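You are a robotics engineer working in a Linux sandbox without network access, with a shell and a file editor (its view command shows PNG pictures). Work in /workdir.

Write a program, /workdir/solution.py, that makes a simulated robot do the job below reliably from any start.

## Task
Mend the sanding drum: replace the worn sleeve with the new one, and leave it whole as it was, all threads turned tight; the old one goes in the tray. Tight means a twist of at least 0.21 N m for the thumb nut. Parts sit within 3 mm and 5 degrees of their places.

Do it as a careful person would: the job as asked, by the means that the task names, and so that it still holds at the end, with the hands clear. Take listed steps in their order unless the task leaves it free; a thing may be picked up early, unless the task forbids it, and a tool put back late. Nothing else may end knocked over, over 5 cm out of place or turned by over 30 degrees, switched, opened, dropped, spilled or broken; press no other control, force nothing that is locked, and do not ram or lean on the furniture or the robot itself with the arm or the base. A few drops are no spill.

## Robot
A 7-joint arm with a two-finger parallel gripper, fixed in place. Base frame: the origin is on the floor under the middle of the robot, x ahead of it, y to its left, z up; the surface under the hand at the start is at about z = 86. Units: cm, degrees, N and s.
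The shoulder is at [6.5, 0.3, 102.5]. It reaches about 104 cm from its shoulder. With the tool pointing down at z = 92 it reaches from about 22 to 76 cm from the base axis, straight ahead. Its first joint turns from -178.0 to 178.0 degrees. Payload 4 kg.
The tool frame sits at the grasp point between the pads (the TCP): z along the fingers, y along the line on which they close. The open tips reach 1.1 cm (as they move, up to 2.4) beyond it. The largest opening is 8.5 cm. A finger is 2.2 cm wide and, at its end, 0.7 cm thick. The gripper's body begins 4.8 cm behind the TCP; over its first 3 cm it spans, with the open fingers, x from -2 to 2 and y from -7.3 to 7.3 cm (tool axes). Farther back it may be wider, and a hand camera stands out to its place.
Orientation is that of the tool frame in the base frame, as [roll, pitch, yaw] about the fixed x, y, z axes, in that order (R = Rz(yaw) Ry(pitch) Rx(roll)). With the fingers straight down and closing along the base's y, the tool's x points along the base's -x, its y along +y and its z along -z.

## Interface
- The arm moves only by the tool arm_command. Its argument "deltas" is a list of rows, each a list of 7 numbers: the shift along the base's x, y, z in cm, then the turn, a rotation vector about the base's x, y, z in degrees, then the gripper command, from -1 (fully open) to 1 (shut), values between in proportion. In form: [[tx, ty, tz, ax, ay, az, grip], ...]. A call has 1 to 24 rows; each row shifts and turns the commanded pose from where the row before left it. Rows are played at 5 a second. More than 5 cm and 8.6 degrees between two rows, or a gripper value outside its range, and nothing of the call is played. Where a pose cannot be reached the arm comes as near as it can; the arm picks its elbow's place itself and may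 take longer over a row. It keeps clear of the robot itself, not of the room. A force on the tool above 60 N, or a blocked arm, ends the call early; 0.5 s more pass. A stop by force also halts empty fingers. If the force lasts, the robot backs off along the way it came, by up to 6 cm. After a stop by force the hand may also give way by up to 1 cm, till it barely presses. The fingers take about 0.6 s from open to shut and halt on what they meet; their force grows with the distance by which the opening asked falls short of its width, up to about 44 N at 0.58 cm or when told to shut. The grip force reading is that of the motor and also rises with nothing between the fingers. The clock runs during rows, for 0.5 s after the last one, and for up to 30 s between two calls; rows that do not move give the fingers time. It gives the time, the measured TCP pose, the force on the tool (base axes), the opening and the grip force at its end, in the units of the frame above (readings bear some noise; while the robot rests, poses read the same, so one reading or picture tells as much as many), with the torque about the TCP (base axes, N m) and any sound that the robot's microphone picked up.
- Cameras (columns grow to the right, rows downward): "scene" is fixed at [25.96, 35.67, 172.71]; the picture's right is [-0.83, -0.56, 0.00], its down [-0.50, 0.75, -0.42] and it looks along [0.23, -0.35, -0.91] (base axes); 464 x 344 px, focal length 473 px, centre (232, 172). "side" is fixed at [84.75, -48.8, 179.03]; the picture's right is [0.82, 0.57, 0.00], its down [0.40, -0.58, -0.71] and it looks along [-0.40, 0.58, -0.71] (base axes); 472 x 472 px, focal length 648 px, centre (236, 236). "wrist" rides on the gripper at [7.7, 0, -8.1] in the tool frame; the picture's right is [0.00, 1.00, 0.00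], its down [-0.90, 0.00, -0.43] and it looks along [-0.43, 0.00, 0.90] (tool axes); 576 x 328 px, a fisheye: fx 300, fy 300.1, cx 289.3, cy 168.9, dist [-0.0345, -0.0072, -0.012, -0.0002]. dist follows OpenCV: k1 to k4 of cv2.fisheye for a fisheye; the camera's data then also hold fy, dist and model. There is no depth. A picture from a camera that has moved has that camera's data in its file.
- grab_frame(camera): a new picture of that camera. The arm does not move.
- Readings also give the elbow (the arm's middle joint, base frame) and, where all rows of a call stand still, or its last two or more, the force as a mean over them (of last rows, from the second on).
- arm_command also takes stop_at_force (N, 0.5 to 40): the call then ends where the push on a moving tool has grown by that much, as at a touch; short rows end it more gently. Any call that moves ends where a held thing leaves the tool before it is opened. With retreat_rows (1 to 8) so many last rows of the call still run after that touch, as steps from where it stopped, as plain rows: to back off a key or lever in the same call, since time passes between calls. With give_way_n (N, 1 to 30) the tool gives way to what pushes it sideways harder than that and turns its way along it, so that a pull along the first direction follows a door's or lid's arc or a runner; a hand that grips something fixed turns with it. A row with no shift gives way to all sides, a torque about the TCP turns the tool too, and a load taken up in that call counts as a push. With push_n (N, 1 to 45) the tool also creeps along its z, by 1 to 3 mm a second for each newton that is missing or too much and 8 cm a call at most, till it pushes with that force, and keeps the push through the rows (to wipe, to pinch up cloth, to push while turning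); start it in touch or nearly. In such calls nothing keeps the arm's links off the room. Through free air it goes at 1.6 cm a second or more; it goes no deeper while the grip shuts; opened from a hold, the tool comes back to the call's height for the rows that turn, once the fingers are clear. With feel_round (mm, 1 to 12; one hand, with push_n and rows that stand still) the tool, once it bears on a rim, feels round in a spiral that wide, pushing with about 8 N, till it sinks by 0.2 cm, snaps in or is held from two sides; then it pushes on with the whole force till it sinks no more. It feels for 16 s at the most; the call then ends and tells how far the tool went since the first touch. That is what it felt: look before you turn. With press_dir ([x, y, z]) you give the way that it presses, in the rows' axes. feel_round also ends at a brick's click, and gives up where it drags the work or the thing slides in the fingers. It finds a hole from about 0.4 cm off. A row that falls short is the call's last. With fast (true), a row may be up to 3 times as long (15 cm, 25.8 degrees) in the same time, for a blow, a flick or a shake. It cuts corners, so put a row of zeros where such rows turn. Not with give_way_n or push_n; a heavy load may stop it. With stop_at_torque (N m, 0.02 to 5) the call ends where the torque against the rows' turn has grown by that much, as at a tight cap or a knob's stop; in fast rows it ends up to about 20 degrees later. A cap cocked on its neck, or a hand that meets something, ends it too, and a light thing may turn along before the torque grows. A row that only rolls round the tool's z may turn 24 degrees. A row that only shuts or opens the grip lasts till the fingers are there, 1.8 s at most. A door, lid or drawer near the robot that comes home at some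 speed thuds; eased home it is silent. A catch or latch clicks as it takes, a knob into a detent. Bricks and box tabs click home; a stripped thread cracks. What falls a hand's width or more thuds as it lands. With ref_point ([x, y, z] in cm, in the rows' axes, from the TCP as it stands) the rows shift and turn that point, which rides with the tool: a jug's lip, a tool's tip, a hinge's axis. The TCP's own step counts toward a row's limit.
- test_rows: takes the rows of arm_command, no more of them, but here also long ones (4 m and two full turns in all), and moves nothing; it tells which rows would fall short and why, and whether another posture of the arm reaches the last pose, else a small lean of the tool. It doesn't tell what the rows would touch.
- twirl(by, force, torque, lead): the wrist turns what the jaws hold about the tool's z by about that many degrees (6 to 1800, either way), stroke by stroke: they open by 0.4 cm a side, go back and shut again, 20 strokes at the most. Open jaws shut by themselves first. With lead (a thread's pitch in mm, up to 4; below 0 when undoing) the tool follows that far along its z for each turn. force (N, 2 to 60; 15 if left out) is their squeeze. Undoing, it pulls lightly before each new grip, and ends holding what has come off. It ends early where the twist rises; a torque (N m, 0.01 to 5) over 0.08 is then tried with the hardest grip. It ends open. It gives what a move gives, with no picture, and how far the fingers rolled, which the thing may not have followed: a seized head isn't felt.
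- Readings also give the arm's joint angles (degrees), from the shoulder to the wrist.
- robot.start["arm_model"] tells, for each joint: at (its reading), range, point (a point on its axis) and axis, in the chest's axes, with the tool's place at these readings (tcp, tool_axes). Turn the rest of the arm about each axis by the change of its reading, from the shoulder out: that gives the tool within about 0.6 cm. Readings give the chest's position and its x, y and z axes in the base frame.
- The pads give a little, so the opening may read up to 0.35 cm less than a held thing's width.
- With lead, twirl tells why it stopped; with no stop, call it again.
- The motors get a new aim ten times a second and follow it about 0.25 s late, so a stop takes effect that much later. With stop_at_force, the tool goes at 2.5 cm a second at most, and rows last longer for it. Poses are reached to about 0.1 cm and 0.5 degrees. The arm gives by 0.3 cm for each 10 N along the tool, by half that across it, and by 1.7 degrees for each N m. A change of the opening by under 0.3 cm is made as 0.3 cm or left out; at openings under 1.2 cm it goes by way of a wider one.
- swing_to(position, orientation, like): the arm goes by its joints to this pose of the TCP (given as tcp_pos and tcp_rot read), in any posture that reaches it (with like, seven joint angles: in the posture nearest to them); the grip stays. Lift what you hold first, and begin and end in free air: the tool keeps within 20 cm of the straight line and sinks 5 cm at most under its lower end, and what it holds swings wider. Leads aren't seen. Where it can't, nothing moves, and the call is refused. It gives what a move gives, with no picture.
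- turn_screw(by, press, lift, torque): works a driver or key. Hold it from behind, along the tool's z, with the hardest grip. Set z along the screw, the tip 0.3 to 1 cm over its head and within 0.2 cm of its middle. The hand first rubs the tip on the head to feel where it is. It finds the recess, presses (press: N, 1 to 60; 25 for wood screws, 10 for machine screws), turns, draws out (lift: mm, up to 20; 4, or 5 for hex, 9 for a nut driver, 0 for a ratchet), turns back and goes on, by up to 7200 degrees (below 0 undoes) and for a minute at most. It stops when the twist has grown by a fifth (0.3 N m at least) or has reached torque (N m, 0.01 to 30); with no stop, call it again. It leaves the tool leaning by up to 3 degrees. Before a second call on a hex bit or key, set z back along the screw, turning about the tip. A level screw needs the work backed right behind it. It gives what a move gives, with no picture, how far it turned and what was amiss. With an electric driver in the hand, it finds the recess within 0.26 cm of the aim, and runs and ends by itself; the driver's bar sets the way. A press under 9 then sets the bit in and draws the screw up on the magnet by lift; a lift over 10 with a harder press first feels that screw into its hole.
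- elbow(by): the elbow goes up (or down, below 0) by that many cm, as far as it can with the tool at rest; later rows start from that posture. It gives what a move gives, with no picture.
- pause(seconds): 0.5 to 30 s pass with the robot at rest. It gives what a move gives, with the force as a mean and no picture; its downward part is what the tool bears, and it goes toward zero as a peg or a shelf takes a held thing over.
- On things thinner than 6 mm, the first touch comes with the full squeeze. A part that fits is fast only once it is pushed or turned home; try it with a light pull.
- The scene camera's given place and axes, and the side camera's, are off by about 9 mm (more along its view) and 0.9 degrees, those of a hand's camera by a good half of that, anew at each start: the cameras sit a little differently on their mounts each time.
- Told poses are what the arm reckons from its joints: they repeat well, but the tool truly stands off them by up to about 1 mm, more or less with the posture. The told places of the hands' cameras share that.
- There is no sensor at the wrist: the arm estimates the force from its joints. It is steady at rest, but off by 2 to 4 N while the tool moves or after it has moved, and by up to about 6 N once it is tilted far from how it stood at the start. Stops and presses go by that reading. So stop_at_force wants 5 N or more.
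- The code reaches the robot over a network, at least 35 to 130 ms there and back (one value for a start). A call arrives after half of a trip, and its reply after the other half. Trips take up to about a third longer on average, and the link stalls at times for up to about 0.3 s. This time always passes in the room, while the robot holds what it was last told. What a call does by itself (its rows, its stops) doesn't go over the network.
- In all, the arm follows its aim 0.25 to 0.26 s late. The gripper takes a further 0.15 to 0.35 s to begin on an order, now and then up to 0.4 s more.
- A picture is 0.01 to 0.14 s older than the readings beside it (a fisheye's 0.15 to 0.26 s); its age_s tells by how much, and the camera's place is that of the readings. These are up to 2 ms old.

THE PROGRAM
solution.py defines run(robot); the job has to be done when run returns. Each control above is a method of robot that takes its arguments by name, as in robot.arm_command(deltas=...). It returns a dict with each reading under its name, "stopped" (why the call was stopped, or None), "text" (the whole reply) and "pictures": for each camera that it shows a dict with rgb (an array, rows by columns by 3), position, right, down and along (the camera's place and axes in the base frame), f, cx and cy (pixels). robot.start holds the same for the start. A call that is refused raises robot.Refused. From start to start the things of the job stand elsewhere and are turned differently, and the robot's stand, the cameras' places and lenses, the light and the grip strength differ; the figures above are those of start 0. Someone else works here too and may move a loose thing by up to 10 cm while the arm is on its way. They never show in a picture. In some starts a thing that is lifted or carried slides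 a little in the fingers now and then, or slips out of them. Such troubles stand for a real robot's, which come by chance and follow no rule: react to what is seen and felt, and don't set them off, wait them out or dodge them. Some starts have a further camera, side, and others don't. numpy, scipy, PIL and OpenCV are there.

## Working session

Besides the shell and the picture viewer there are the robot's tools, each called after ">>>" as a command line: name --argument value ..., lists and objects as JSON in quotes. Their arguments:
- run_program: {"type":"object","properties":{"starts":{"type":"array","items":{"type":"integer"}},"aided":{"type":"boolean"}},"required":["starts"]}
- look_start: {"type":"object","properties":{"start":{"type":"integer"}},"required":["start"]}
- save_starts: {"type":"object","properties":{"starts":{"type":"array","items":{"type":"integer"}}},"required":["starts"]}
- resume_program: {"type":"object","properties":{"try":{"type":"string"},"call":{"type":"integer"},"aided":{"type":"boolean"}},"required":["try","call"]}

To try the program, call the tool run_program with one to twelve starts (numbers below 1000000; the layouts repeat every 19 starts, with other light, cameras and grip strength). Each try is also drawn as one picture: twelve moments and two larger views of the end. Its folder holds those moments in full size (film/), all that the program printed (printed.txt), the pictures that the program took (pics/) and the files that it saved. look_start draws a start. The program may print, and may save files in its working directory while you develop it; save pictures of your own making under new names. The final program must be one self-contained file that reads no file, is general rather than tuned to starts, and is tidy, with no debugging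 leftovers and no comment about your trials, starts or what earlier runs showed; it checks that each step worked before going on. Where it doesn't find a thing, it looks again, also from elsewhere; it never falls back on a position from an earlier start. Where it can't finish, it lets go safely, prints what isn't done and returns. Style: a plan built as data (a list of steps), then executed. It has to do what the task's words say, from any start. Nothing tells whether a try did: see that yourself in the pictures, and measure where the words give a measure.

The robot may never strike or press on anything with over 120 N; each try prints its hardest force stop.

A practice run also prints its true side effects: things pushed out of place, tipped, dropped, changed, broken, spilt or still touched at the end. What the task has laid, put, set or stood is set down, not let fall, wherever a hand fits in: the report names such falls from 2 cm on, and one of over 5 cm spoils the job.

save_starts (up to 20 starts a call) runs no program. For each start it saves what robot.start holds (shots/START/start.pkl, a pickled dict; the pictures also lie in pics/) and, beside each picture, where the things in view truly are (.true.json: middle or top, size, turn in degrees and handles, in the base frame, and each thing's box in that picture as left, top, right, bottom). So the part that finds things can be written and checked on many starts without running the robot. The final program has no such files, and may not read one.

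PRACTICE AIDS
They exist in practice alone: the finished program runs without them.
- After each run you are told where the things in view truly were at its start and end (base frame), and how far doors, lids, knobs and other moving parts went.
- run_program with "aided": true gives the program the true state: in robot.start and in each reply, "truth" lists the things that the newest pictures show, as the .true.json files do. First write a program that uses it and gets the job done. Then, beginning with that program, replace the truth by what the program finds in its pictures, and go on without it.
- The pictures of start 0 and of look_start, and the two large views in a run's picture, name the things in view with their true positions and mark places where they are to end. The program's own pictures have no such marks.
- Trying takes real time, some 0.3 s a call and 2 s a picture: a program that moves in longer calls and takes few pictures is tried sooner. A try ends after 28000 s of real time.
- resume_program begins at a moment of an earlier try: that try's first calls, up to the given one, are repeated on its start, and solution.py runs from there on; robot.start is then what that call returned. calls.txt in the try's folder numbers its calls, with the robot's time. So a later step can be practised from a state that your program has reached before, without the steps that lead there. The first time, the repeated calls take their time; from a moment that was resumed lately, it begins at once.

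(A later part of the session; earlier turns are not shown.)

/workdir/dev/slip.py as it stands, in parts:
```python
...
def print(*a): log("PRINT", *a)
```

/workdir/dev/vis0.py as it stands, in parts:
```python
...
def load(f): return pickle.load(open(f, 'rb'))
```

```bash
cd /workdir && sed -n 330,790p src/d_job.py
```

```text
        self.poses[part] = pose or last
        if pose is None:
            self.lost.add(part)
            self.fallen.add(part)
            raise Trouble(f"the {part.name} is not to be seen within reach")
        self.lost.discard(part)
        if self.on_drum(part) or part.plain and pose.tilt < 1 and likeness(self.arm.view, part, pose) > 0.8:
            self.fallen.discard(part)
        elif not pose.stands:
            self.fallen.add(part)
        return pose

    # -- holding things

    def carried(self):
        """The held part's pose as it was last measured in the hand."""
        arm = self.arm
        return Pose(arm.place + arm.turn.apply(self.in_hand.foot), arm.turn.apply(self.in_hand.axis))

    def carry(self, part, pose):
        back = self.arm.turn.inv()
        self.held, self.in_hand = part, Pose(back.apply(pose.foot - self.arm.place), back.apply(pose.axis))
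        self.poses.pop(part, None)

    def upright_lean(self):
        """The lean of the hand at which the held part stands upright, if leaning can bring that about."""
        arm = self.arm
        if abs(self.in_hand.axis[1]) > 0.5:
            return arm.lean
        return wrapped(arm.lean + self.carried().pitch(arm.heading), 20)

    def pinch(self, part):
        """Closes the fingers on the part; a fallen one may be met across or by its faces."""
        arm = self.arm
        fallen = part in self.fallen
        for width in (2 * part.radius, part.height) if fallen else (part.width,):
            arm.fingers(max(width - part.squeeze, 0.5))
            if arm.grips and (fallen or abs(arm.gap - width) < 0.35):
                return
        arm.fingers(self.opening(part))
        raise Trouble(f"the fingers did not close on the {part.name}")

    def close_on(self, part, pose):
        """Grips the part, which the fingers stand round, and notes how it sits between them."""
        arm = self.arm
        self.pinch(part)
        sideways = arm.turn.apply([0, 1, 0])
        pose = Pose(pose.foot - ((part.middle(pose) - arm.place) @ sideways) * sideways, pose.axis)
        self.carry(part, pose if part in self.fallen else fit(arm.look(), part, pose, LEVEL))

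    def check_hold(self):
        """Measures the held part anew, since it may have slid, and gives its pose."""
        arm, part, pose = self.arm, self.held, self.carried()
        if not arm.grips:
            raise Trouble(f"the {part.name} has slipped out of the fingers")
        if part in self.fallen:
            return pose
        view = arm.look()
        ahead, sideways, _ = arm.turn.as_matrix().T

        def score(candidate):
            return edge_likeness(view, part, candidate)

        kept = fit(view, part, pose, [ahead, sideways], reaches=(2.5, 1.5))
        starts = [Pose(pose.foot - drop * UP + shift * ahead, pose.axis)
                  for drop in np.arange(-0.4, 2, 0.2) for shift in (-0.4, -0.2, 0, 0.2, 0.4)]
        fits = [fit(view, part, start, np.eye(3), [sideways]) for start in (pose, max(starts, key=score))]
        slid = max(fits, key=score)
        steady = np.linalg.norm(kept.foot - pose.foot) < 0.2 and score(kept) > score(slid) - 0.15
        found = kept if steady else slid
        log("hold", part.name, "steady" if steady else "SLID", score(kept), arm.turn.inv().apply(kept.foot - pose.foot), "free", score(slid), arm.turn.inv().apply(slid.foot - pose.foot), slid.pitch(arm.heading), "foot", found.foot)
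        if score(found) > 0.3:
            self.carry(part, found)
        return self.carried()

    def held_squarely(self):
        """Whether the hold is good for working at the spindle; the nut has to turn with the wrist."""
        lean = self.upright_lean()
        if self.held in self.fallen or self.held is NUT and (abs(lean) > 4 or abs(self.in_hand.foot[0]) > 0.25):
            return False
        return -4 <= lean < 40 and abs(self.arm.gap - self.held.width) < 0.4

    def let_go(self):
        part, pose = self.held, self.carried()
        self.arm.fingers(min(self.arm.gap + PLAY, OPEN))
        self.poses[part], self.held = pose, None

    def take_stock(self):
        """After trouble: notes a part that has left the hand as lost, and lets go of what is fast on the drum."""
        if self.held and not self.arm.grips:
            self.poses[self.held] = self.carried()
            self.lost.add(self.held)
            self.fallen.add(self.held)
            self.held = None
        elif self.arm.grips and not self.held:
            self.arm.fingers(min(self.arm.gap + PLAY, OPEN))

    # -- taking things

    def reach_round(self, part, pose):
        """Brings the open fingers down round a part that is on the drum."""
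        arm = self.arm
        above = pose.foot[2] + part.height + tip_reach(part.width) + 0.5
        arm.go_exactly(np.array([*self.axis, max(above, SPINDLE_TOP + 2.8)]), arm.azimuth(self.axis), 0)
        if arm.lower(grip_place(part, pose, 0, 0)[2], pace=0.4):
            raise Trouble(f"the fingers do not get round the {part.name}")

    def grip_nut(self, foot, turned):
        """Takes a new grip on the nut, whose foot is at this height, with the wrist turned that far."""
        arm = self.arm
        arm.fingers(NUT.width + 1.1)
        stopped = arm.roll(arm.azimuth(self.axis) + turned, grip_place(NUT, upright(self.axis, foot), 0, 0))
        if stopped:
            raise Trouble(f"the hand does not turn ({stopped})")
        self.pinch(NUT)

    def stroke(self, sense, pull=0.0, **options):
        """Turns the gripped nut, off the spindle (sense 1) or onto it (-1), following its thread."""
        arm = self.arm
        return arm.roll(arm.azimuth(self.axis) + sense * STROKE / 2, arm.aim[0] + (sense * LEAD + pull) * UP, **options)

    def comes_free(self):
        """Pulls lightly at the gripped nut, and gives whether it came along."""
        arm = self.arm
        start = arm.place
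        arm.move(arm.aim[0] + 1.2 * UP, pace=0.25, stop_at_force=10)
        return arm.place[2] > start[2] + 0.4

    def unscrew(self, pose):
        arm, foot = self.arm, pose.foot[2]
        self.reach_round(NUT, pose)
        for _ in range(STROKES):
            self.grip_nut(foot, -STROKE / 2)
            self.stroke(1, pull=0.15)
            foot = min(foot + LEAD, THREAD_START)
            if foot > THREAD_START - 0.15 and self.comes_free():
                arm.rise(arm.place[2] + 1, pace=0.5)
                gripped = upright(arm.place, arm.place[2] - NUT.tips - tip_reach(NUT.width))
                self.carry(NUT, fit(arm.look(), NUT, gripped, [UP]))
                return
        raise Trouble("the thumb nut does not come off")

    def pull_off(self, part, pose):
        """Draws a part up off the spindle, with a little turning where it drags."""
        arm = self.arm
        self.reach_round(part, pose)
        self.close_on(part, pose)
        free, heading = arm.aim[0] + (SPINDLE_TOP + 0.8 - pose.foot[2]) * UP, arm.heading
        for turn in (0, 12, -12, 12, -12, 12):
            stopped = arm.move(free, heading + turn, pace=0.4, stop_at_force=20)
            if not stopped or not arm.grips:
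                return
        arm.lower(grip_place(part, pose, 0, 0)[2], force=10)
        self.let_go()
        raise Trouble(f"the {part.name} did not come off the spindle")

    def pick_up(self, part, pose):
        arm = self.arm
        place, heading, lean, pose = self.best_grip(part, pose)
        log("grip", place, heading, lean, pose.tilt)
        arm.fingers(self.opening(part))
        self.travel(place + 6 * UP, heading, lean)
        self.tried.append((pose.foot, heading))
        if arm.lower(place[2], pace=0.4):
            if arm.place[2] > place[2] + 0.6 or part not in self.fallen:
                raise Trouble(f"the fingers do not get round the {part.name}")
            arm.go(arm.aim[0] + 0.15 * UP)
        if part not in self.fallen:
            seen = spot(arm.look(), part, pose.foot[2], pose.foot, 1.0)
            if not seen or apart(seen[1].foot, pose.foot) > 0.4:
                raise Trouble(f"the {part.name} is no longer where it was")
            pose = seen[1]
        self.close_on(part, pose)
        arm.rise(arm.place[2] + 1.5, pace=0.7)
        if part not in self.fallen:
            self.tried.pop()

    def fetch(self, part):
        """Gets the part into the hand, from wherever it is."""
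        if self.held is None:
            pose = self.locate(part)
            if not self.on_drum(part):
                self.pick_up(part, pose)
            elif part is NUT:
                self.unscrew(pose)
            else:
                self.pull_off(part, pose)
        self.check_hold()

    def take(self, part):
        """Gets the part squarely into the hand; till it is, it is stood on a free spot and taken anew."""
        for _ in range(6):
            self.fetch(part)
            if self.held_squarely():
                return
            self.set_down(self.free_spots(part))
        raise Trouble(f"the {part.name} does not come to lie squarely in the hand")

    # -- putting things down

    def free_spots(self, part):
        """Bare stretches of bench with room for the part, as (cost, place)."""
        arm, grid, heights = self.arm, self.relief.grid, self.heights()
        to_drum, to_arm = apart(grid, self.axis), apart(grid, arm.shoulder)
        off_bench = self.relief.off_bench()
        clear = ndimage.distance_transform_edt(self.relief.bare & (heights <= BENCH) & ~off_bench) * Relief.STEP
        bulky = ndimage.binary_opening(self.wary(heights) > BENCH + 8, np.ones((18, 18)))
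        to_brink = ndimage.distance_transform_edt(~(bulky | off_bench)) * Relief.STEP
        under_arm = np.array([*arm.shoulder[:2], BENCH])
        plumb = max(r for r in range(30, 90) if arm.gets_down_to(under_arm + r * bearing(0), -UP))
        awkward = (0.12 * abs(to_drum - 12) + 0.25 * np.maximum(abs(to_arm - 48) - 8, 0) + 4 * (to_arm > plumb)
                   - 0.3 * np.minimum(to_brink, 10))

        def costs(radius):
            return np.where((clear > radius + 1) & (to_drum > 9), awkward - np.minimum(clear - radius, 4.5), np.inf)

        def cheapest(cost):
            return grid[np.unravel_index(cost.argmin(), cost.shape)]

        if part is not PLATE and self.on_drum(PLATE) and self.on_drum(WORN):
            clear = np.minimum(clear, apart(grid, cheapest(costs(PLATE.radius))) - PLATE.radius)
        cost, spots = costs(part.radius), []
        while np.isfinite(cost.min()) and len(spots) < 40:
            spots.append((cost.min(), cheapest(cost)))
            cost[apart(grid, spots[-1][1]) < 2.5] = np.inf
        return spots

    def standing_place(self, spot, heading, lean):
        """The TCP's place when the held part, or else the hand, touches the floor at `spot`; and the part's gap."""
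        turn = attitude(heading, lean)
        pose = Pose(turn.apply(self.in_hand.foot), turn.apply(self.in_hand.axis))
        shape = hand_shape(self.arm.gap)
        hand = np.min(turn.apply(shape)[:, 2] - 0.5 * (shape[:, 2] < 0))
        part = self.held.lowest(pose)
        return spot - [*self.held.middle(pose)[:2], min(part, hand)], max(part - hand, 0)

    def set_down(self, spots):
        """Stands the held part on the best of these spots, by touch, as upright as the hand can lean."""
        arm, part = self.arm, self.held
        needed = self.upright_lean()
        leans = [needed] if -4 <= needed < 40 else sorted(LEANS, key=lambda lean: abs(lean - needed))[:3]
        options = []
        for lean in leans:
            offset, gap = self.standing_place(np.zeros(3), 0, lean)
            for cost, spot in spots if gap < 1.5 else []:
                for heading in arm.azimuth(spot) + HEADINGS:
                    place = spot + Rotation.from_euler("z", heading, degrees=True).apply(offset)
                    extra = 0.3 * abs(lean - needed) + gap + self.reluctance(spot, heading)
                    options.append((cost + extra, place, heading, lean, spot))
        place, heading, lean, spot = self.roomiest(part, arm.gap + PLAY, options)
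        log("spot", spot, heading, lean, needed)
        self.tried.append((spot, heading))
        self.travel(place + 3.5 * UP, heading, lean)
        self.check_hold()
        if len(leans) == 1:
            lean = np.clip(self.upright_lean(), lean - 10, lean + 10)
        place, _ = self.standing_place(spot, heading, lean)
        doubt = 2.0 if part in self.fallen else 0.7
        arm.go(np.array([*place[:2], max(arm.aim[0][2], place[2] + doubt)]), heading, lean, pace=1.0)
        if not arm.lower(place[2] - doubt - 0.5, force=6, pace=0.25) or arm.place[2] > place[2] + doubt:
            raise Trouble(f"the {part.name} did not come to rest")
        self.let_go()
        self.tried.pop()
        self.fallen.discard(part)
        self.poses[part] = upright(part.middle(self.poses[part]), spot[2])
        arm.rise(arm.place[2] + 6, pace=1.0)

    def set_aside(self, part):
        if self.held is None:
            self.overview(self.by_drum(-11, 0))
        self.fetch(part)
        self.set_down(self.free_spots(part))
        self.locate(part)

    def in_tray(self, part):
        self.find_tray()
        if self.held or self.on_drum(part):
            return False
        seen = spot(self.arm.view, part, TRAY_FLOOR, self.tray.middle, 4, part.rests)
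        log("in tray", seen and seen[0])
        if seen and self.tray.depth(part.middle(seen[1])) > part.radius - 0.5:
            self.poses[part] = seen[1]
            self.lost.discard(part)
            self.fallen.discard(part)
            return True
        return False

    def put_in_tray(self, part):
        if part in self.fallen:
            with suppress(Trouble):  # if it has fallen into the tray and can't be had, it may stay there
                self.take(part)
            self.take_stock()
        if not self.in_tray(part):
            self.take(part)
            self.set_down([(0, np.array([*self.tray.middle, TRAY_FLOOR]))])
            if not self.in_tray(part):
                raise Trouble(f"the {part.name} is not in the tray")

    # -- putting it together

    def hold_over_spindle(self, heading, z):
        """Holds the part upright over the spindle with its foot at z."""
        arm = self.arm
        lean = self.upright_lean()
        if abs(lean - arm.lean) < 2:
            lean = arm.lean
        arm.go_exactly(np.array([*self.axis, z]) - attitude(heading, lean).apply(self.in_hand.foot), heading, lean)

    def thread_on(self, part, heading):
        """Lowers the held part onto the spindle till it bears."""
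        arm = self.arm
        mouth = DRUM_TOP if part.bore > 1 else SPINDLE_TOP
        self.travel(np.array([*self.axis, TRAVEL]), heading, arm.lean)
        self.check_hold()
        for feel in (False, False, True, True):
            for _ in range(3):
                if not self.held_squarely():
                    raise Trouble(f"the {part.name} has turned in the fingers")
                self.hold_over_spindle(heading, mouth + 0.7)
                pose = self.check_hold()
                if apart(pose.foot, self.axis) < 0.09 and abs(pose.pitch(heading)) < 2.5:
                    break
            hang = self.carried().foot[2] - arm.place[2]
            arm.lower(part.seat - 0.5 - hang, force=7, pace=0.25)
            log("threaded", part.name, arm.place[2] + hang)
            if feel and arm.place[2] + hang > mouth - 0.18:
                arm.play([[0] * 6] * 3, push_n=8, feel_round=3, press_dir=[0, 0, -1])
                arm.lower(part.seat - 0.5 - hang, force=7, pace=0.25)
                log("felt", arm.place[2] + hang)
            if arm.place[2] + hang < mouth - (0.18 if part is NUT else 0.8):
                return
            pose = self.check_hold()
            ray = unit(pose.foot - arm.view.eye)
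            self.carry(part, Pose(pose.foot + ray * (mouth - pose.foot[2]) / ray[2], pose.axis))
            log("borne", self.carried().foot)
            arm.rise(arm.place[2] + 0.8, pace=0.5)
        raise Trouble(f"the {part.name} does not go onto the spindle")

    def put_on(self, part):
        arm = self.arm
        self.take(part)
        self.thread_on(part, arm.azimuth(self.axis))
        if self.carried().foot[2] > part.seat + 0.2:
            arm.lower(arm.place[2] + part.seat - 0.5 - self.carried().foot[2], force=18, pace=0.2)
        self.let_go()
        pose = self.look_on_drum(part)
        if pose is None or pose.foot[2] > part.seat:
            raise Trouble(f"the {part.name} is not seated")
        self.poses[part] = pose

    def start_nut(self):
        """Sets the nut on the spindle and gives it its first turn."""
        self.take(NUT)
        self.thread_on(NUT, self.arm.azimuth(self.axis) + STROKE / 2)
        self.stroke(-1, push_n=6)
        if self.comes_free():
            raise Trouble("the thread of the thumb nut has not caught")
        self.let_go()
        self.poses[NUT] = upright(self.axis, THREAD_START - LEAD)

    def run_down(self, foot):
        """Spins the nut down its thread till the twist rises or it must have come home."""
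        for _ in range(STROKES):
            self.grip_nut(max(foot, NUT.seat), STROKE / 2)
            foot -= LEAD
            if self.stroke(-1, stop_at_torque=TWIST) or foot < NUT.seat - 4 * LEAD:
                break
        self.arm.fingers(NUT.width + PLAY)

    def resists(self):
        """Turns the seated nut slowly with a new grip, and gives whether the twist rose as it should."""
        arm = self.arm
        self.grip_nut(NUT.seat, 30)
        stopped = arm.roll(arm.azimuth(self.axis) - 30, step=3, stop_at_torque=TWIST)
        arm.fingers(NUT.width + PLAY)
        return "torque" in (stopped or "")

    def tighten(self):
        """Turns the nut till it is seen on its seat and twice running is felt to be tight."""
        for _ in range(4):
            pose = self.look_on_drum(NUT)
            if pose is None:
                self.start_nut()
                continue
            self.poses[NUT] = pose
            self.reach_round(NUT, pose)
            if pose.foot[2] == NUT.seat and self.resists() and self.resists():
                return
            self.run_down(pose.foot[2])
        raise Trouble("the thumb nut is not screwed home")

    # -- ending

    def stand_clear(self):
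        self.overview(self.axis)

    def put_down_here(self):
        if self.held:
            self.arm.lower(BENCH, force=6)
            self.let_go()

    def park(self):
        if self.held:
            self.set_down(self.free_spots(self.held))

    def lift_hand(self):
        self.arm.rise(TRAVEL)


# The plan: what each step is to bring about, the method that does it, and the part it is done to.
PLAN = [
    ("find the drum", Job.find_drum),
    ("find the tray and the new sleeve", Job.survey),
    ("take off the thumb nut", Job.set_aside, NUT),
    ("take off the blue collar", Job.set_aside, COLLAR),
    ("take off the pressure plate", Job.set_aside, PLATE),
    ("put the worn sleeve in the tray", Job.put_in_tray, WORN),
    ("put on the new sleeve", Job.put_on, NEW),
    ("put back the pressure plate", Job.put_on, PLATE),
    ("put back the blue collar", Job.put_on, COLLAR),
    ("start the thumb nut on its thread", Job.start_nut),
    ("turn the thumb nut tight", Job.tighten),
    ("see that the worn sleeve is still in the tray", Job.put_in_tray, WORN),
    ("stand clear", Job.stand_clear),
]
# What is done instead of the rest of the plan when a step cannot be finished.
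RETREAT = [
    ("set down what is held", Job.park),
    ("let go where it is borne", Job.put_down_here),
    ("lift the hand clear", Job.lift_hand),
]
ATTEMPTS = 6


def attempt(job, robot, aim, step, *parts):
    """Tries a step till it works; gives whether it did."""
    for _ in range(ATTEMPTS):
        try:
            job.take_stock()
            step(job, *parts)
            return True
        except (Trouble, robot.Refused) as trouble:
            print(f"{aim}: {trouble}")
    return False


def run(robot):
    job = Job(robot)
    for index, step in enumerate(PLAN):
        if not attempt(job, robot, *step):
            for last_step in RETREAT:
                attempt(job, robot, *last_step)
            print("Not done: " + "; ".join(aim for aim, *_ in PLAN[index:]))
            return
    print("The drum is mended.")
```

```bash
cd /workdir && cat > dev/t30.py <<'E'
import pickle,glob,numpy as np,cv2,os
rows=[]
ims=[]
for d in sorted(glob.glob('/workdir/shots/*/start.pkl'),key=lambda p:int(p.split('/')[-2])):
    s=pickle.load(open(d,'rb'))
    n=int(d.split('/')[-2])
    rgb=np.asarray(s['pictures']['wrist']['rgb'])
    c=rgb[40:280,100:480]
    print(n,'med',np.median(c.reshape(-1,3),axis=0),'sat %.2f'%(c.min(2)>=250).mean(),'any %.2f'%(c.max(2)>=253).mean(), 'p90',np.percentile(c.reshape(-1,3),90,axis=0))
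    im=cv2.resize(rgb,(230,131));im=np.ascontiguousarray(im[...,::-1]);cv2.putText(im,str(n),(3,14),0,0.5,(0,0,255),2);ims.append(im)
while len(ims)%7: ims.append(ims[0]*0)
cv2.imwrite('/workdir/dev/t.png',np.vstack([np.hstack(ims[i:i+7]) for i in range(0,len(ims),7)]))
E
python3 dev/t30.py
```

```text
0 med [165. 150. 131.] sat 0.00 any 0.00 p90 [202. 185. 172.]
1 med [162. 149. 143.] sat 0.00 any 0.00 p90 [198. 184. 179.]
2 med [153. 142. 136.] sat 0.00 any 0.00 p90 [195. 184. 184.]
3 med [166. 156. 150.] sat 0.00 any 0.00 p90 [215. 204. 199.]
4 med [158. 119. 131.] sat 0.00 any 0.01 p90 [237. 197. 195.]
5 med [175. 169. 169.] sat 0.00 any 0.00 p90 [220. 215. 216.]
6 med [163. 147. 157.] sat 0.00 any 0.00 p90 [211. 211. 225.]
7 med [162. 161. 161.] sat 0.00 any 0.00 p90 [212. 210. 216.]
8 med [134. 126. 130.] sat 0.00 any 0.00 p90 [183. 180. 188.]
9 med [153. 151. 146.] sat 0.00 any 0.00 p90 [198. 199. 197.]
10 med [162. 149. 147.] sat 0.00 any 0.00 p90 [210. 200. 198.]
11 med [163. 144. 133.] sat 0.00 any 0.00 p90 [206. 190. 178.]
12 med [148. 137. 134.] sat 0.00 any 0.00 p90 [185. 176. 180.]
13 med [188. 165. 152.] sat 0.00 any 0.01 p90 [235. 212. 206.]
14 med [151. 134. 129.] sat 0.00 any 0.00 p90 [205. 191. 187.]
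15 med [133. 127. 149.] sat 0.00 any 0.00 p90 [186. 191. 206.]
16 med [170. 164. 159.] sat 0.00 any 0.00 p90 [222. 218. 223.]
17 med [161. 135. 139.] sat 0.00 any 0.01 p90 [226. 211. 207.]
18 med [156. 145. 136.] sat 0.00 any 0.00 p90 [205. 192. 192.]
1000 med [164. 148. 138.] sat 0.00 any 0.00 p90 [208. 194. 192.]
1001 med [161. 130. 120.] sat 0.00 any 0.00 p90 [211. 187. 183.]
1002 med [186. 178. 172.] sat 0.00 any 0.00 p90 [227. 218. 208.]
1003 med [190. 178. 172.] sat 0.00 any 0.01 p90 [240. 225. 224.]
1004 med [179. 156. 151.] sat 0.00 any 0.03 p90 [237. 219. 207.]
1005 med [168. 164. 168.] sat 0.00 any 0.00 p90 [217. 208. 212.]
1006 med [163. 148. 146.] sat 0.01 any 0.02 p90 [224. 220. 223.]
1007 med [162. 153. 142.] sat 0.00 any 0.00 p90 [198. 192. 189.]
1008 med [151. 139. 147.] sat 0.00 any 0.00 p90 [204. 200. 202.]
1009 med [166. 153. 148.] sat 0.00 any 0.00 p90 [216. 203. 203.]
1010 med [156. 154. 156.] sat 0.00 any 0.00 p90 [205. 204. 208.]
1011 med [205. 188. 170.] sat 0.00 any 0.12 p90 [254. 236. 226.]
1012 med [164. 148. 135.] sat 0.00 any 0.00 p90 [204. 190. 185.]
1013 med [140. 137. 132.] sat 0.00 any 0.00 p90 [185. 183. 187.]
1014 med [165. 150. 145.] sat 0.00 any 0.00 p90 [212. 203. 203.]
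1015 med [183. 171. 167.] sat 0.00 any 0.03 p90 [240. 224. 220.]
1016 med [150. 133. 142.] sat 0.00 any 0.00 p90 [210. 200. 201.]
1017 med [135. 122. 136.] sat 0.00 any 0.00 p90 [194. 195. 197.]
1018 med [161. 148. 140.] sat 0.00 any 0.00 p90 [207. 191. 182.]
1019 med [194. 179. 161.] sat 0.00 any 0.02 p90 [239. 219. 212.]
```

View /workdir/dev/t.png

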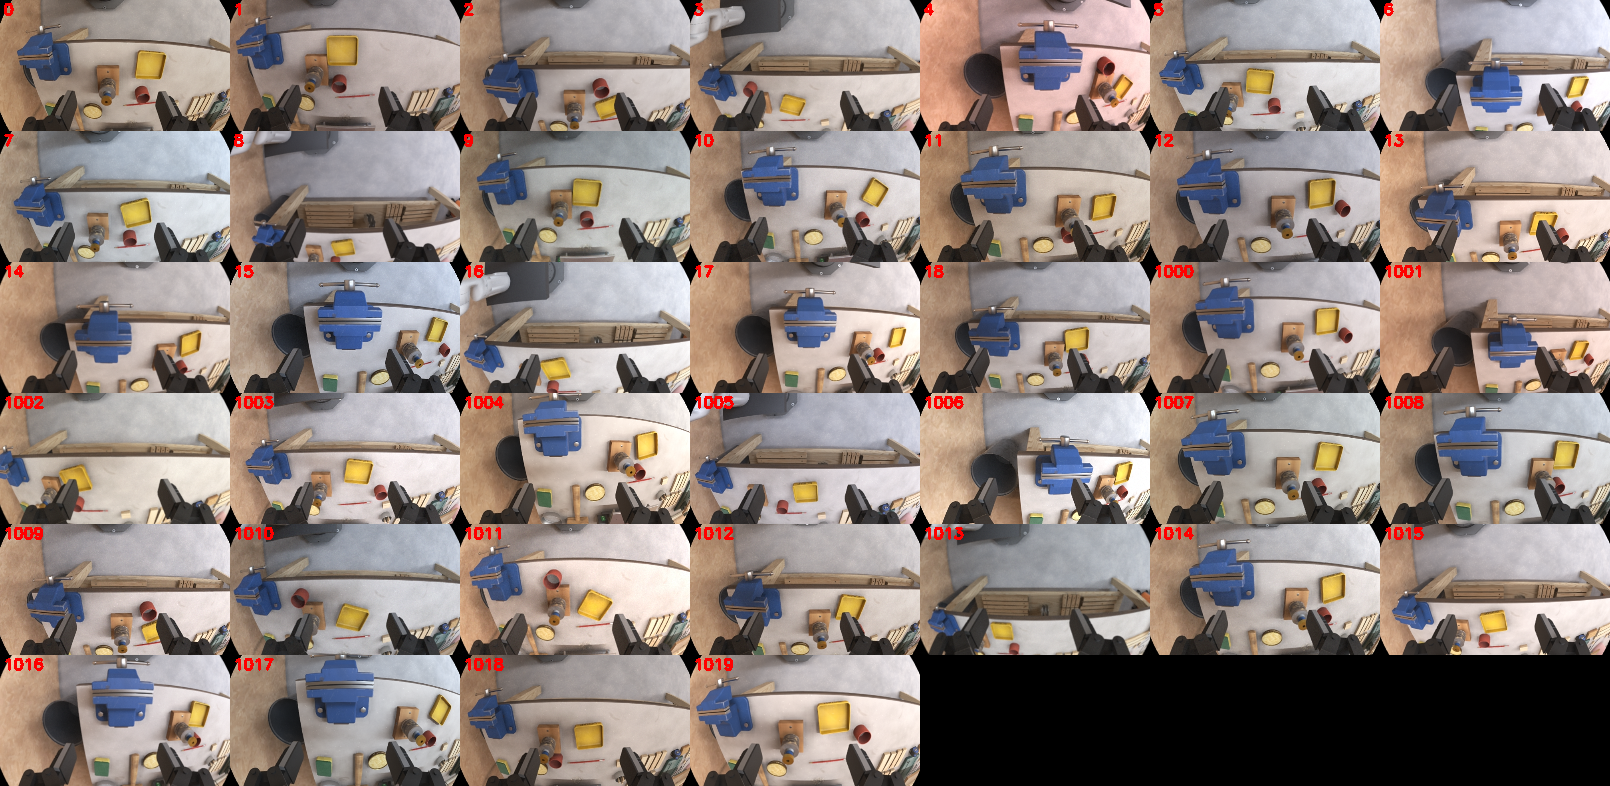

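```bash
cd /workdir && cat dev/lib.py dev/show.py dev/hooks.py dev/ev.sh; ls; ls -d */019* 2>/dev/null | head -20
```

```text
import sys,pickle,glob,time,json,re,os
exec(open('/workdir/src/a_parts.py').read()+open('/workdir/src/b_vision.py').read()+open('/workdir/src/c_arm.py').read()+open('/workdir/src/d_job.py').read())
np.set_printoptions(suppress=True,precision=2,linewidth=160)
import functools
def rundir(run):
    d=f'/workdir/runs/{run}'
    return d if os.path.isdir(d) else glob.glob(d+'*')[0]
@functools.lru_cache(None)
def readings(run):
    out={}; last=None
    for l in open(rundir(run)+'/log.txt'):
        m=re.match(r'  #(\d+) .* t [\d.]+ (\[.*?\]) (\[.*?\]) F .* gap (\S+) (\S+)',l)
        if m: last=(np.array(eval(m[2])),Rotation.from_euler('xyz',eval(m[3]),degrees=True),float(m[4]),float(m[5]))
        m=re.match(r'  #(\d+) pic',l)
        if m: out[int(m[1])]=last
    return out
@functools.lru_cache(None)
def picmap(run):
    d=rundir(run)
    g=[int(l.split()[0]) for l in open(d+'/calls.txt') if 'grab_frame' in l]
    f=sorted(glob.glob(d+'/pics/*_wrist.png'),key=lambda p:int(os.path.basename(p).split('_')[0]))[1:]
    return dict(zip(g[len(g)-len(f):],f))
def mount_of(run):
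    d=rundir(run)
    for l in open(d+'/log.txt'):
        if l.startswith('mount'):
            a,b=re.findall(r'\[.*?\]',l); return np.array(eval(a)),np.array(eval(b))
    return np.zeros(6),None
def P(run,n,mount=None):
    f=picmap(run)[n]; c=json.load(open(f[:-3]+'json')); c['rgb']=cv2.imread(f)[:,:,::-1].copy()
    place,turn,gap,_=readings(run)[n]; shape=hand_shape(gap)
    fingers=[place+turn.apply(shape[(shape[:,2]>-6)&(side*shape[:,1]>0)]) for side in (-1,1)]
    return View(c,mount_of(run)[0] if mount is None else mount,fingers)
def L(f,m=np.zeros(6)):
    d=pickle.load(open(f,'rb')); v=View(d['cam'],m); v.truth={t['name']:t for t in d['truth']}; return v
def draw(v,items=(),sc=2,box=None,label=''):
    im=cv2.resize(v.picture['rgb'][:,:,::-1],None,fx=sc,fy=sc,interpolation=cv2.INTER_CUBIC)
    for part,pose in items:
        for p in v.project(outline(part,pose,v.eye)[0]):
            cv2.circle(im,(int((p[0]+.5)*sc),int((p[1]+.5)*sc)),1,(0,255,0),-1)
    if box: im=im[int(box[2]*sc):int(box[3]*sc),int(box[0]*sc):int(box[1]*sc)].copy()
    cv2.putText(im,str(label),(4,14),0,0.5,(0,255,255),1)
    return im
def sheet(ims,cols):
    ims=list(ims)
    while len(ims)%cols: ims.append(ims[0]*0)
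    cv2.imwrite('/workdir/dev/t.png',np.vstack([np.hstack(ims[i:i+cols]) for i in range(0,len(ims),cols)]))
def truths(run):
    d=rundir(run); out={}
    for l in open(d+'/log.txt'):
        m=re.match(r'  #(\d+) pic (.*)',l)
        if m: out[int(m[1])]={k:(np.array(eval(c)),int(t)) for k,c,t in re.findall(r'(\w+) (\[.*?\]) (\d+)',m[2])}
    return out
KEY={'thu':NUT,'blu':COLLAR,'pre':PLATE,'wor':WORN,'new':NEW}
def log(*a): print(*a)
class _R: pass
def rebuild(run,upto):
    """Job with relief, tray and poses as at that call (poses from truth)."""
    r=_R(); r.start=pickle.load(open(glob.glob('/workdir/shots/1/start.pkl')[0],'rb'))
    job=Job(r); job.arm.mount,job.axis=mount_of(run); job.relief=Relief(job.axis); T=truths(run)
    for n in picmap(run):
        if n<=upto:
            v=P(run,n)
            if n<24 or abs(v.axes[2,2])>0.995 and v.eye[2]>112:
                job.relief.add(v)
                if n>18 and job.tray is None: job.tray=spot_tray(v,v.eye[:2],26)
            for k,(c,t) in T.get(n,{}).items(): job.poses[KEY[k]]=upright(c,c[2]-KEY[k].height/2)
    return job
def hmap(job,h,c,reach=22,sc=5,marks=()):
    g=job.relief.grid; i,j=np.round((np.array(c[:2])-g[0,0,:2])/0.5).astype(int); n=int(reach*2)
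    im=cv2.applyColorMap(np.clip((h-BENCH)*15,0,255).astype(np.uint8),cv2.COLORMAP_TURBO)
    im[(h<=BENCH)&job.relief.bare]=(90,90,90)
    for m in marks:
        a,b=np.round((np.array(m[:2])-g[0,0,:2])/0.5).astype(int); im[a,b]=255
    return cv2.resize(im[i-n:i+n,j-n:j+n][::-1,::-1],None,fx=sc,fy=sc,interpolation=cv2.INTER_NEAREST)

@functools.lru_cache(None)
def truths3(run):
    out={}
    for l in open(rundir(run)+'/log.txt'):
        m=re.match(r'  #(\d+) pic (.*)',l)
        if m: out[int(m[1])]={k:(np.array(eval(c)),int(t),float(y or 0)) for k,c,t,y in re.findall(r'(\w+) (\[.*?\]) (\d+)(?: y(-?\d+))?',m[2])}
    return out
from lib import *
run=sys.argv[1]; cols=int(sys.argv[2]); sc=float(sys.argv[3])
sheet([draw(P(run,int(n),np.zeros(6)),sc=sc,label=n) for n in sys.argv[4:]],cols)


# ---- development only
import builtins, traceback, os
np.set_printoptions(suppress=True, precision=2, linewidth=200)
_f = None
LIMIT = 1100
def log(*a):
    global _f
    if _f is None: _f = open("log.txt", "w")
    builtins.print(*[round(float(x), 2) if isinstance(x, (float, np.floating)) else x for x in a], file=_f, flush=True)
def print(*a):
    log("PRINT", *a); builtins.print(*[str(x)[:150] for x in a])
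class _Proxy:
    def __init__(s, r): s.r = r; s.start = r.start; s.Refused = r.Refused; s.n = 0; s.t = 0
    def __getattr__(s, name):
        def call(**kw):
            s.n += 1
            if s.t > LIMIT: raise SystemError("dev time limit")
            rep = getattr(s.r, name)(**kw)
            if name == "grab_frame":
                T = [f"{t['name'][:3]} {t['centre']} {t['tilt']}" + (f" y{t['yaw']:.0f}" if t['name'][0]=='t' or t['tilt']>20 else "") for t in rep.get("truth") or [] if t["name"] in [p.name for p in (NUT, COLLAR, PLATE, WORN, NEW)]]
                log(f"  #{s.n} pic", *T)
            elif "tcp_pos" in rep:
                s.t = rep["t"]
                extra = rep["text"].split("chest axes")[1].split("\n", 1)[1:] or [""]
                log(f"  #{s.n}", name[:5], {k: v for k, v in kw.items() if k not in ("deltas", "like", "position", "orientation")} or "", "t", rep["t"], rep["tcp_pos"], rep["tcp_rot"], "F", rep["wrist_force"], "Tz", rep["ft_torque"][2], "gap", rep["finger_gap"], rep["gripper_force"], "j3/7", rep["joint angles"][2], rep["joint angles"][6], "el", rep["elbow"][2], ("OOR " if "out of reach" in rep["text"] else "") + extra[0].replace("\n", " | ").replace("the force on the tool changed by as much as was asked; the commanded pose now lies on the row's line, as far along as the tool got", "FORCE")[:260])
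            return rep
        return call
def _trace(name):
    f = getattr(Job, name)
    def g(self, *a, **k):
        log(">", name, *[getattr(x, "name", "") for x in a], "wall", int(os.times()[4]) % 100000)
        r = f(self, *a, **k)
        if name == "find_drum": log("mount", self.arm.mount.round(4).tolist(), "axis", self.axis.round(3).tolist())
        return r
    setattr(Job, name, g); return f, g
_m = dict(_trace(n) for n, v in list(vars(Job).items()) if callable(v) and n in ("find_drum", "survey", "set_aside", "put_in_tray", "put_on", "start_nut", "tighten", "locate", "run_down", "pick_up", "pull_off", "unscrew", "set_down", "thread_on", "stand_up", "turn_over", "give_up"))
PLAN = [(a, _m.get(s, s), *p) for a, s, *p in PLAN]
_run = run
def run(robot):
    try: _run(_Proxy(robot))
    except Exception:
        log(traceback.format_exc()); raise
#!/bin/bash
for d in /workdir/runs/$1_start${2:-*}; do echo "=== ${d##*/}"; awk '{ if (match($0,/^  #[0-9]+/)) n=substr($0,4,RLENGTH-3)+0; if ($0 ~ /^(DROP|RESULT|PRINT)/) print n": "$0 }' $d/log.txt | sed 's/; the commanded pose is now the measured one//; s/PRINT //; s/: the arm did not arrive (/: (/' | grep -v ": (the held thing left the tool)" | cut -c1-130 | uniq -f1 -c | sed 's/^ *1 //; s/^ *//' | head -${3:-16}; done
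build.sh
dev
old
pics
runs
shots
solution.py
src
start0
runs/019_start22
runs/019_start32
runs/019_start33
runs/019_start34
runs/019_start35
runs/019_start36
runs/019_start37
runs/019_start38
runs/019_start39
runs/019_start40
runs/019_start41
runs/019_start42
```

```bash
cd /workdir && ls runs/019_start35/pics | head -12; cat > dev/t31.py <<'E'
import glob,cv2,numpy as np,os
d='/workdir/runs/019_start35/pics/'
fs=sorted(glob.glob(d+'*.png'))[:12]
ims=[]
for f in fs:
    im=cv2.resize(cv2.imread(f),(432,246));cv2.putText(im,os.path.basename(f),(3,14),0,0.5,(0,0,255),2);ims.append(im)
cv2.imwrite('/workdir/dev/t.png',np.vstack([np.hstack(ims[i:i+4]) for i in range(0,len(ims),4)]))
E
python3 dev/t31.py; cat runs/019_start35/pics/001_wrist.json | head -50
```

```text
000_scene.json
000_scene.png
000_side.json
000_side.png
000_wrist.json
000_wrist.png
004_wrist.json
004_wrist.png
006_wrist.json
006_wrist.png
009_wrist.json
009_wrist.pngcat: runs/019_start35/pics/001_wrist.json: No such file or directory
```

View /workdir/dev/t.png

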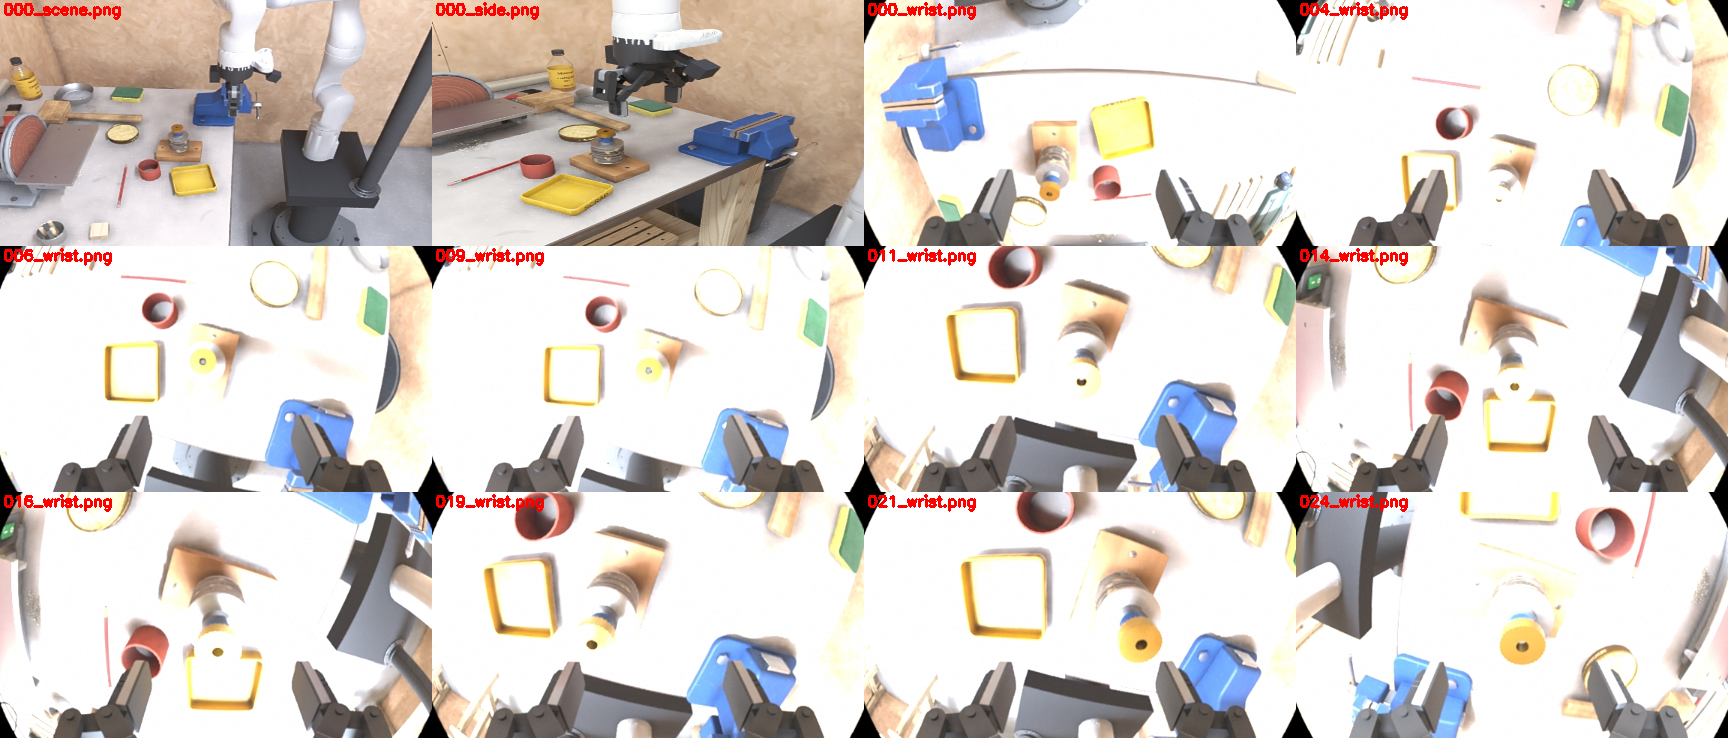

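>>> save_starts --starts '[1020,1021,1022,1023,1024,1025,1026,1027,1028,1029,1030,1031,1032,1033,1034,1035,1036,1037,1038,1039]'

```text
shots/1020: start.pkl, pics/000_scene.true.json, pics/000_wrist.true.json, pics/000_side.true.json
shots/1021: start.pkl, pics/000_scene.true.json, pics/000_wrist.true.json, pics/000_side.true.json
shots/1022: start.pkl, pics/000_scene.true.json, pics/000_wrist.true.json, pics/000_side.true.json
shots/1023: start.pkl, pics/000_scene.true.json, pics/000_wrist.true.json, pics/000_side.true.json
shots/1024: start.pkl, pics/000_scene.true.json, pics/000_wrist.true.json, pics/000_side.true.json
shots/1025: start.pkl, pics/000_scene.true.json, pics/000_wrist.true.json, pics/000_side.true.json
shots/1026: start.pkl, pics/000_scene.true.json, pics/000_wrist.true.json, pics/000_side.true.json
shots/1027: start.pkl, pics/000_scene.true.json, pics/000_wrist.true.json, pics/000_side.true.json
shots/1028: start.pkl, pics/000_scene.true.json, pics/000_wrist.true.json, pics/000_side.true.json
shots/1029: start.pkl, pics/000_scene.true.json, pics/000_wrist.true.json, pics/000_side.true.json
shots/1030: start.pkl, pics/000_scene.true.json, pics/000_wrist.true.json, pics/000_side.true.json
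shots/1031: start.pkl, pics/000_scene.true.json, pics/000_wrist.true.json, pics/000_side.true.json
shots/1032: start.pkl, pics/000_scene.true.json, pics/000_wrist.true.json, pics/000_side.true.json
shots/1033: start.pkl, pics/000_scene.true.json, pics/000_wrist.true.json, pics/000_side.true.json
shots/1034: start.pkl, pics/000_scene.true.json, pics/000_wrist.true.json, pics/000_side.true.json
shots/1035: start.pkl, pics/000_scene.true.json, pics/000_wrist.true.json, pics/000_side.true.json
shots/1036: start.pkl, pics/000_scene.true.json, pics/000_wrist.true.json, pics/000_side.true.json
shots/1037: start.pkl, pics/000_scene.true.json, pics/000_wrist.true.json, pics/000_side.true.json
shots/1038: start.pkl, pics/000_scene.true.json, pics/000_wrist.true.json, pics/000_side.true.json
shots/1039: start.pkl, pics/000_scene.true.json, pics/000_wrist.true.json, pics/000_side.true.json
```

>>> save_starts --starts '[1040,1041,1042,1043,1044,1045,1046,1047,1048,1049,1050,1051,1052,1053,1054,1055,1056,1057,1058,1059]'

```text
shots/1040: start.pkl, pics/000_scene.true.json, pics/000_wrist.true.json, pics/000_side.true.json
shots/1041: start.pkl, pics/000_scene.true.json, pics/000_wrist.true.json, pics/000_side.true.json
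shots/1042: start.pkl, pics/000_scene.true.json, pics/000_wrist.true.json, pics/000_side.true.json
shots/1043: start.pkl, pics/000_scene.true.json, pics/000_wrist.true.json, pics/000_side.true.json
shots/1044: start.pkl, pics/000_scene.true.json, pics/000_wrist.true.json, pics/000_side.true.json
shots/1045: start.pkl, pics/000_scene.true.json, pics/000_wrist.true.json, pics/000_side.true.json
shots/1046: start.pkl, pics/000_scene.true.json, pics/000_wrist.true.json, pics/000_side.true.json
shots/1047: start.pkl, pics/000_scene.true.json, pics/000_wrist.true.json, pics/000_side.true.json
shots/1048: start.pkl, pics/000_scene.true.json, pics/000_wrist.true.json, pics/000_side.true.json
shots/1049: start.pkl, pics/000_scene.true.json, pics/000_wrist.true.json, pics/000_side.true.json
shots/1050: start.pkl, pics/000_scene.true.json, pics/000_wrist.true.json, pics/000_side.true.json
shots/1051: start.pkl, pics/000_scene.true.json, pics/000_wrist.true.json, pics/000_side.true.json
shots/1052: start.pkl, pics/000_scene.true.json, pics/000_wrist.true.json, pics/000_side.true.json
shots/1053: start.pkl, pics/000_scene.true.json, pics/000_wrist.true.json, pics/000_side.true.json
shots/1054: start.pkl, pics/000_scene.true.json, pics/000_wrist.true.json, pics/000_side.true.json
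shots/1055: start.pkl, pics/000_scene.true.json, pics/000_wrist.true.json, pics/000_side.true.json
shots/1056: start.pkl, pics/000_scene.true.json, pics/000_wrist.true.json, pics/000_side.true.json
shots/1057: start.pkl, pics/000_scene.true.json, pics/000_wrist.true.json, pics/000_side.true.json
shots/1058: start.pkl, pics/000_scene.true.json, pics/000_wrist.true.json, pics/000_side.true.json
shots/1059: start.pkl, pics/000_scene.true.json, pics/000_wrist.true.json, pics/000_side.true.json
```

>>> save_starts --starts '[1060,1061,1062,1063,1064,1065,1066,1067,1068,1069,1070,1071,1072,1073,1074,1075,1076,1077,1078,1079]'

```text
shots/1060: start.pkl, pics/000_scene.true.json, pics/000_wrist.true.json, pics/000_side.true.json
shots/1061: start.pkl, pics/000_scene.true.json, pics/000_wrist.true.json, pics/000_side.true.json
shots/1062: start.pkl, pics/000_scene.true.json, pics/000_wrist.true.json, pics/000_side.true.json
shots/1063: start.pkl, pics/000_scene.true.json, pics/000_wrist.true.json, pics/000_side.true.json
shots/1064: start.pkl, pics/000_scene.true.json, pics/000_wrist.true.json, pics/000_side.true.json
shots/1065: start.pkl, pics/000_scene.true.json, pics/000_wrist.true.json, pics/000_side.true.json
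shots/1066: start.pkl, pics/000_scene.true.json, pics/000_wrist.true.json, pics/000_side.true.json
shots/1067: start.pkl, pics/000_scene.true.json, pics/000_wrist.true.json, pics/000_side.true.json
shots/1068: start.pkl, pics/000_scene.true.json, pics/000_wrist.true.json, pics/000_side.true.json
shots/1069: start.pkl, pics/000_scene.true.json, pics/000_wrist.true.json, pics/000_side.true.json
shots/1070: start.pkl, pics/000_scene.true.json, pics/000_wrist.true.json, pics/000_side.true.json
shots/1071: start.pkl, pics/000_scene.true.json, pics/000_wrist.true.json, pics/000_side.true.json
shots/1072: start.pkl, pics/000_scene.true.json, pics/000_wrist.true.json, pics/000_side.true.json
shots/1073: start.pkl, pics/000_scene.true.json, pics/000_wrist.true.json, pics/000_side.true.json
shots/1074: start.pkl, pics/000_scene.true.json, pics/000_wrist.true.json, pics/000_side.true.json
shots/1075: start.pkl, pics/000_scene.true.json, pics/000_wrist.true.json, pics/000_side.true.json
shots/1076: start.pkl, pics/000_scene.true.json, pics/000_wrist.true.json, pics/000_side.true.json
shots/1077: start.pkl, pics/000_scene.true.json, pics/000_wrist.true.json, pics/000_side.true.json
shots/1078: start.pkl, pics/000_scene.true.json, pics/000_wrist.true.json, pics/000_side.true.json
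shots/1079: start.pkl, pics/000_scene.true.json, pics/000_wrist.true.json, pics/000_side.true.json
```

```bash
cd /workdir && cat > dev/t30.py <<'E'
import pickle,glob,numpy as np,cv2,os
rows=[]
ims=[]
for d in sorted(glob.glob('/workdir/shots/*/start.pkl'),key=lambda p:int(p.split('/')[-2])):
    s=pickle.load(open(d,'rb'))
    n=int(d.split('/')[-2])
    if n<1020: continue
    rgb=np.asarray(s['pictures']['wrist']['rgb'])
    c=rgb[40:280,100:480]
    rows.append((int(np.percentile(c[...,1],90)),n,round(float((c.min(2)>=250).mean()),2),round(float((c.max(2)>=253).mean()),2)))
    im=cv2.resize(rgb,(172,98));im=np.ascontiguousarray(im[...,::-1]);cv2.putText(im,str(n),(3,14),0,0.5,(0,0,255),2);ims.append(im)
print(sorted(rows))
while len(ims)%10: ims.append(ims[0]*0)
cv2.imwrite('/workdir/dev/t.png',np.vstack([np.hstack(ims[i:i+10]) for i in range(0,len(ims),10)]))
E
python3 dev/t30.py
```

```text
[(170, 1029, 0.0, 0.0), (170, 1067, 0.0, 0.0), (174, 1069, 0.0, 0.0), (175, 1032, 0.0, 0.0), (175, 1053, 0.0, 0.0), (175, 1070, 0.0, 0.0), (176, 1035, 0.0, 0.0), (181, 1025, 0.0, 0.0), (183, 1039, 0.0, 0.0), (183, 1041, 0.0, 0.0), (185, 1020, 0.0, 0.0), (185, 1074, 0.0, 0.0), (186, 1078, 0.0, 0.0), (187, 1024, 0.0, 0.0), (187, 1026, 0.0, 0.03), (188, 1037, 0.0, 0.0), (188, 1055, 0.0, 0.0), (188, 1064, 0.0, 0.0), (188, 1077, 0.0, 0.0), (189, 1047, 0.0, 0.0), (189, 1054, 0.0, 0.0), (191, 1036, 0.0, 0.0), (193, 1060, 0.0, 0.0), (194, 1045, 0.0, 0.0), (195, 1021, 0.0, 0.0), (195, 1056, 0.0, 0.0), (196, 1076, 0.0, 0.0), (197, 1023, 0.0, 0.0), (197, 1044, 0.0, 0.0), (198, 1043, 0.0, 0.0), (200, 1079, 0.0, 0.0), (201, 1046, 0.0, 0.0), (201, 1049, 0.0, 0.0), (203, 1042, 0.0, 0.0), (203, 1058, 0.0, 0.0), (206, 1062, 0.0, 0.0), (208, 1075, 0.0, 0.0), (209, 1050, 0.0, 0.0), (209, 1059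, 0.0, 0.0), (209, 1061, 0.0, 0.0), (210, 1052, 0.0, 0.0), (210, 1063, 0.0, 0.0), (212, 1028, 0.0, 0.01), (212, 1057, 0.0, 0.01), (212, 1073, 0.0, 0.0), (213, 1031, 0.0, 0.05), (213, 1038, 0.0, 0.0), (213, 1072, 0.0, 0.01), (214, 1034, 0.0, 0.01), (215, 1022, 0.0, 0.0), (215, 1065, 0.0, 0.0), (220, 1051, 0.02, 0.04), (220, 1068, 0.0, 0.0), (225, 1066, 0.0, 0.01), (226, 1048, 0.0, 0.03), (232, 1040, 0.02, 0.04), (233, 1030, 0.0, 0.01), (237, 1027, 0.0, 0.1), (243, 1071, 0.07, 0.13), (255, 1033, 0.29, 0.41)]
```

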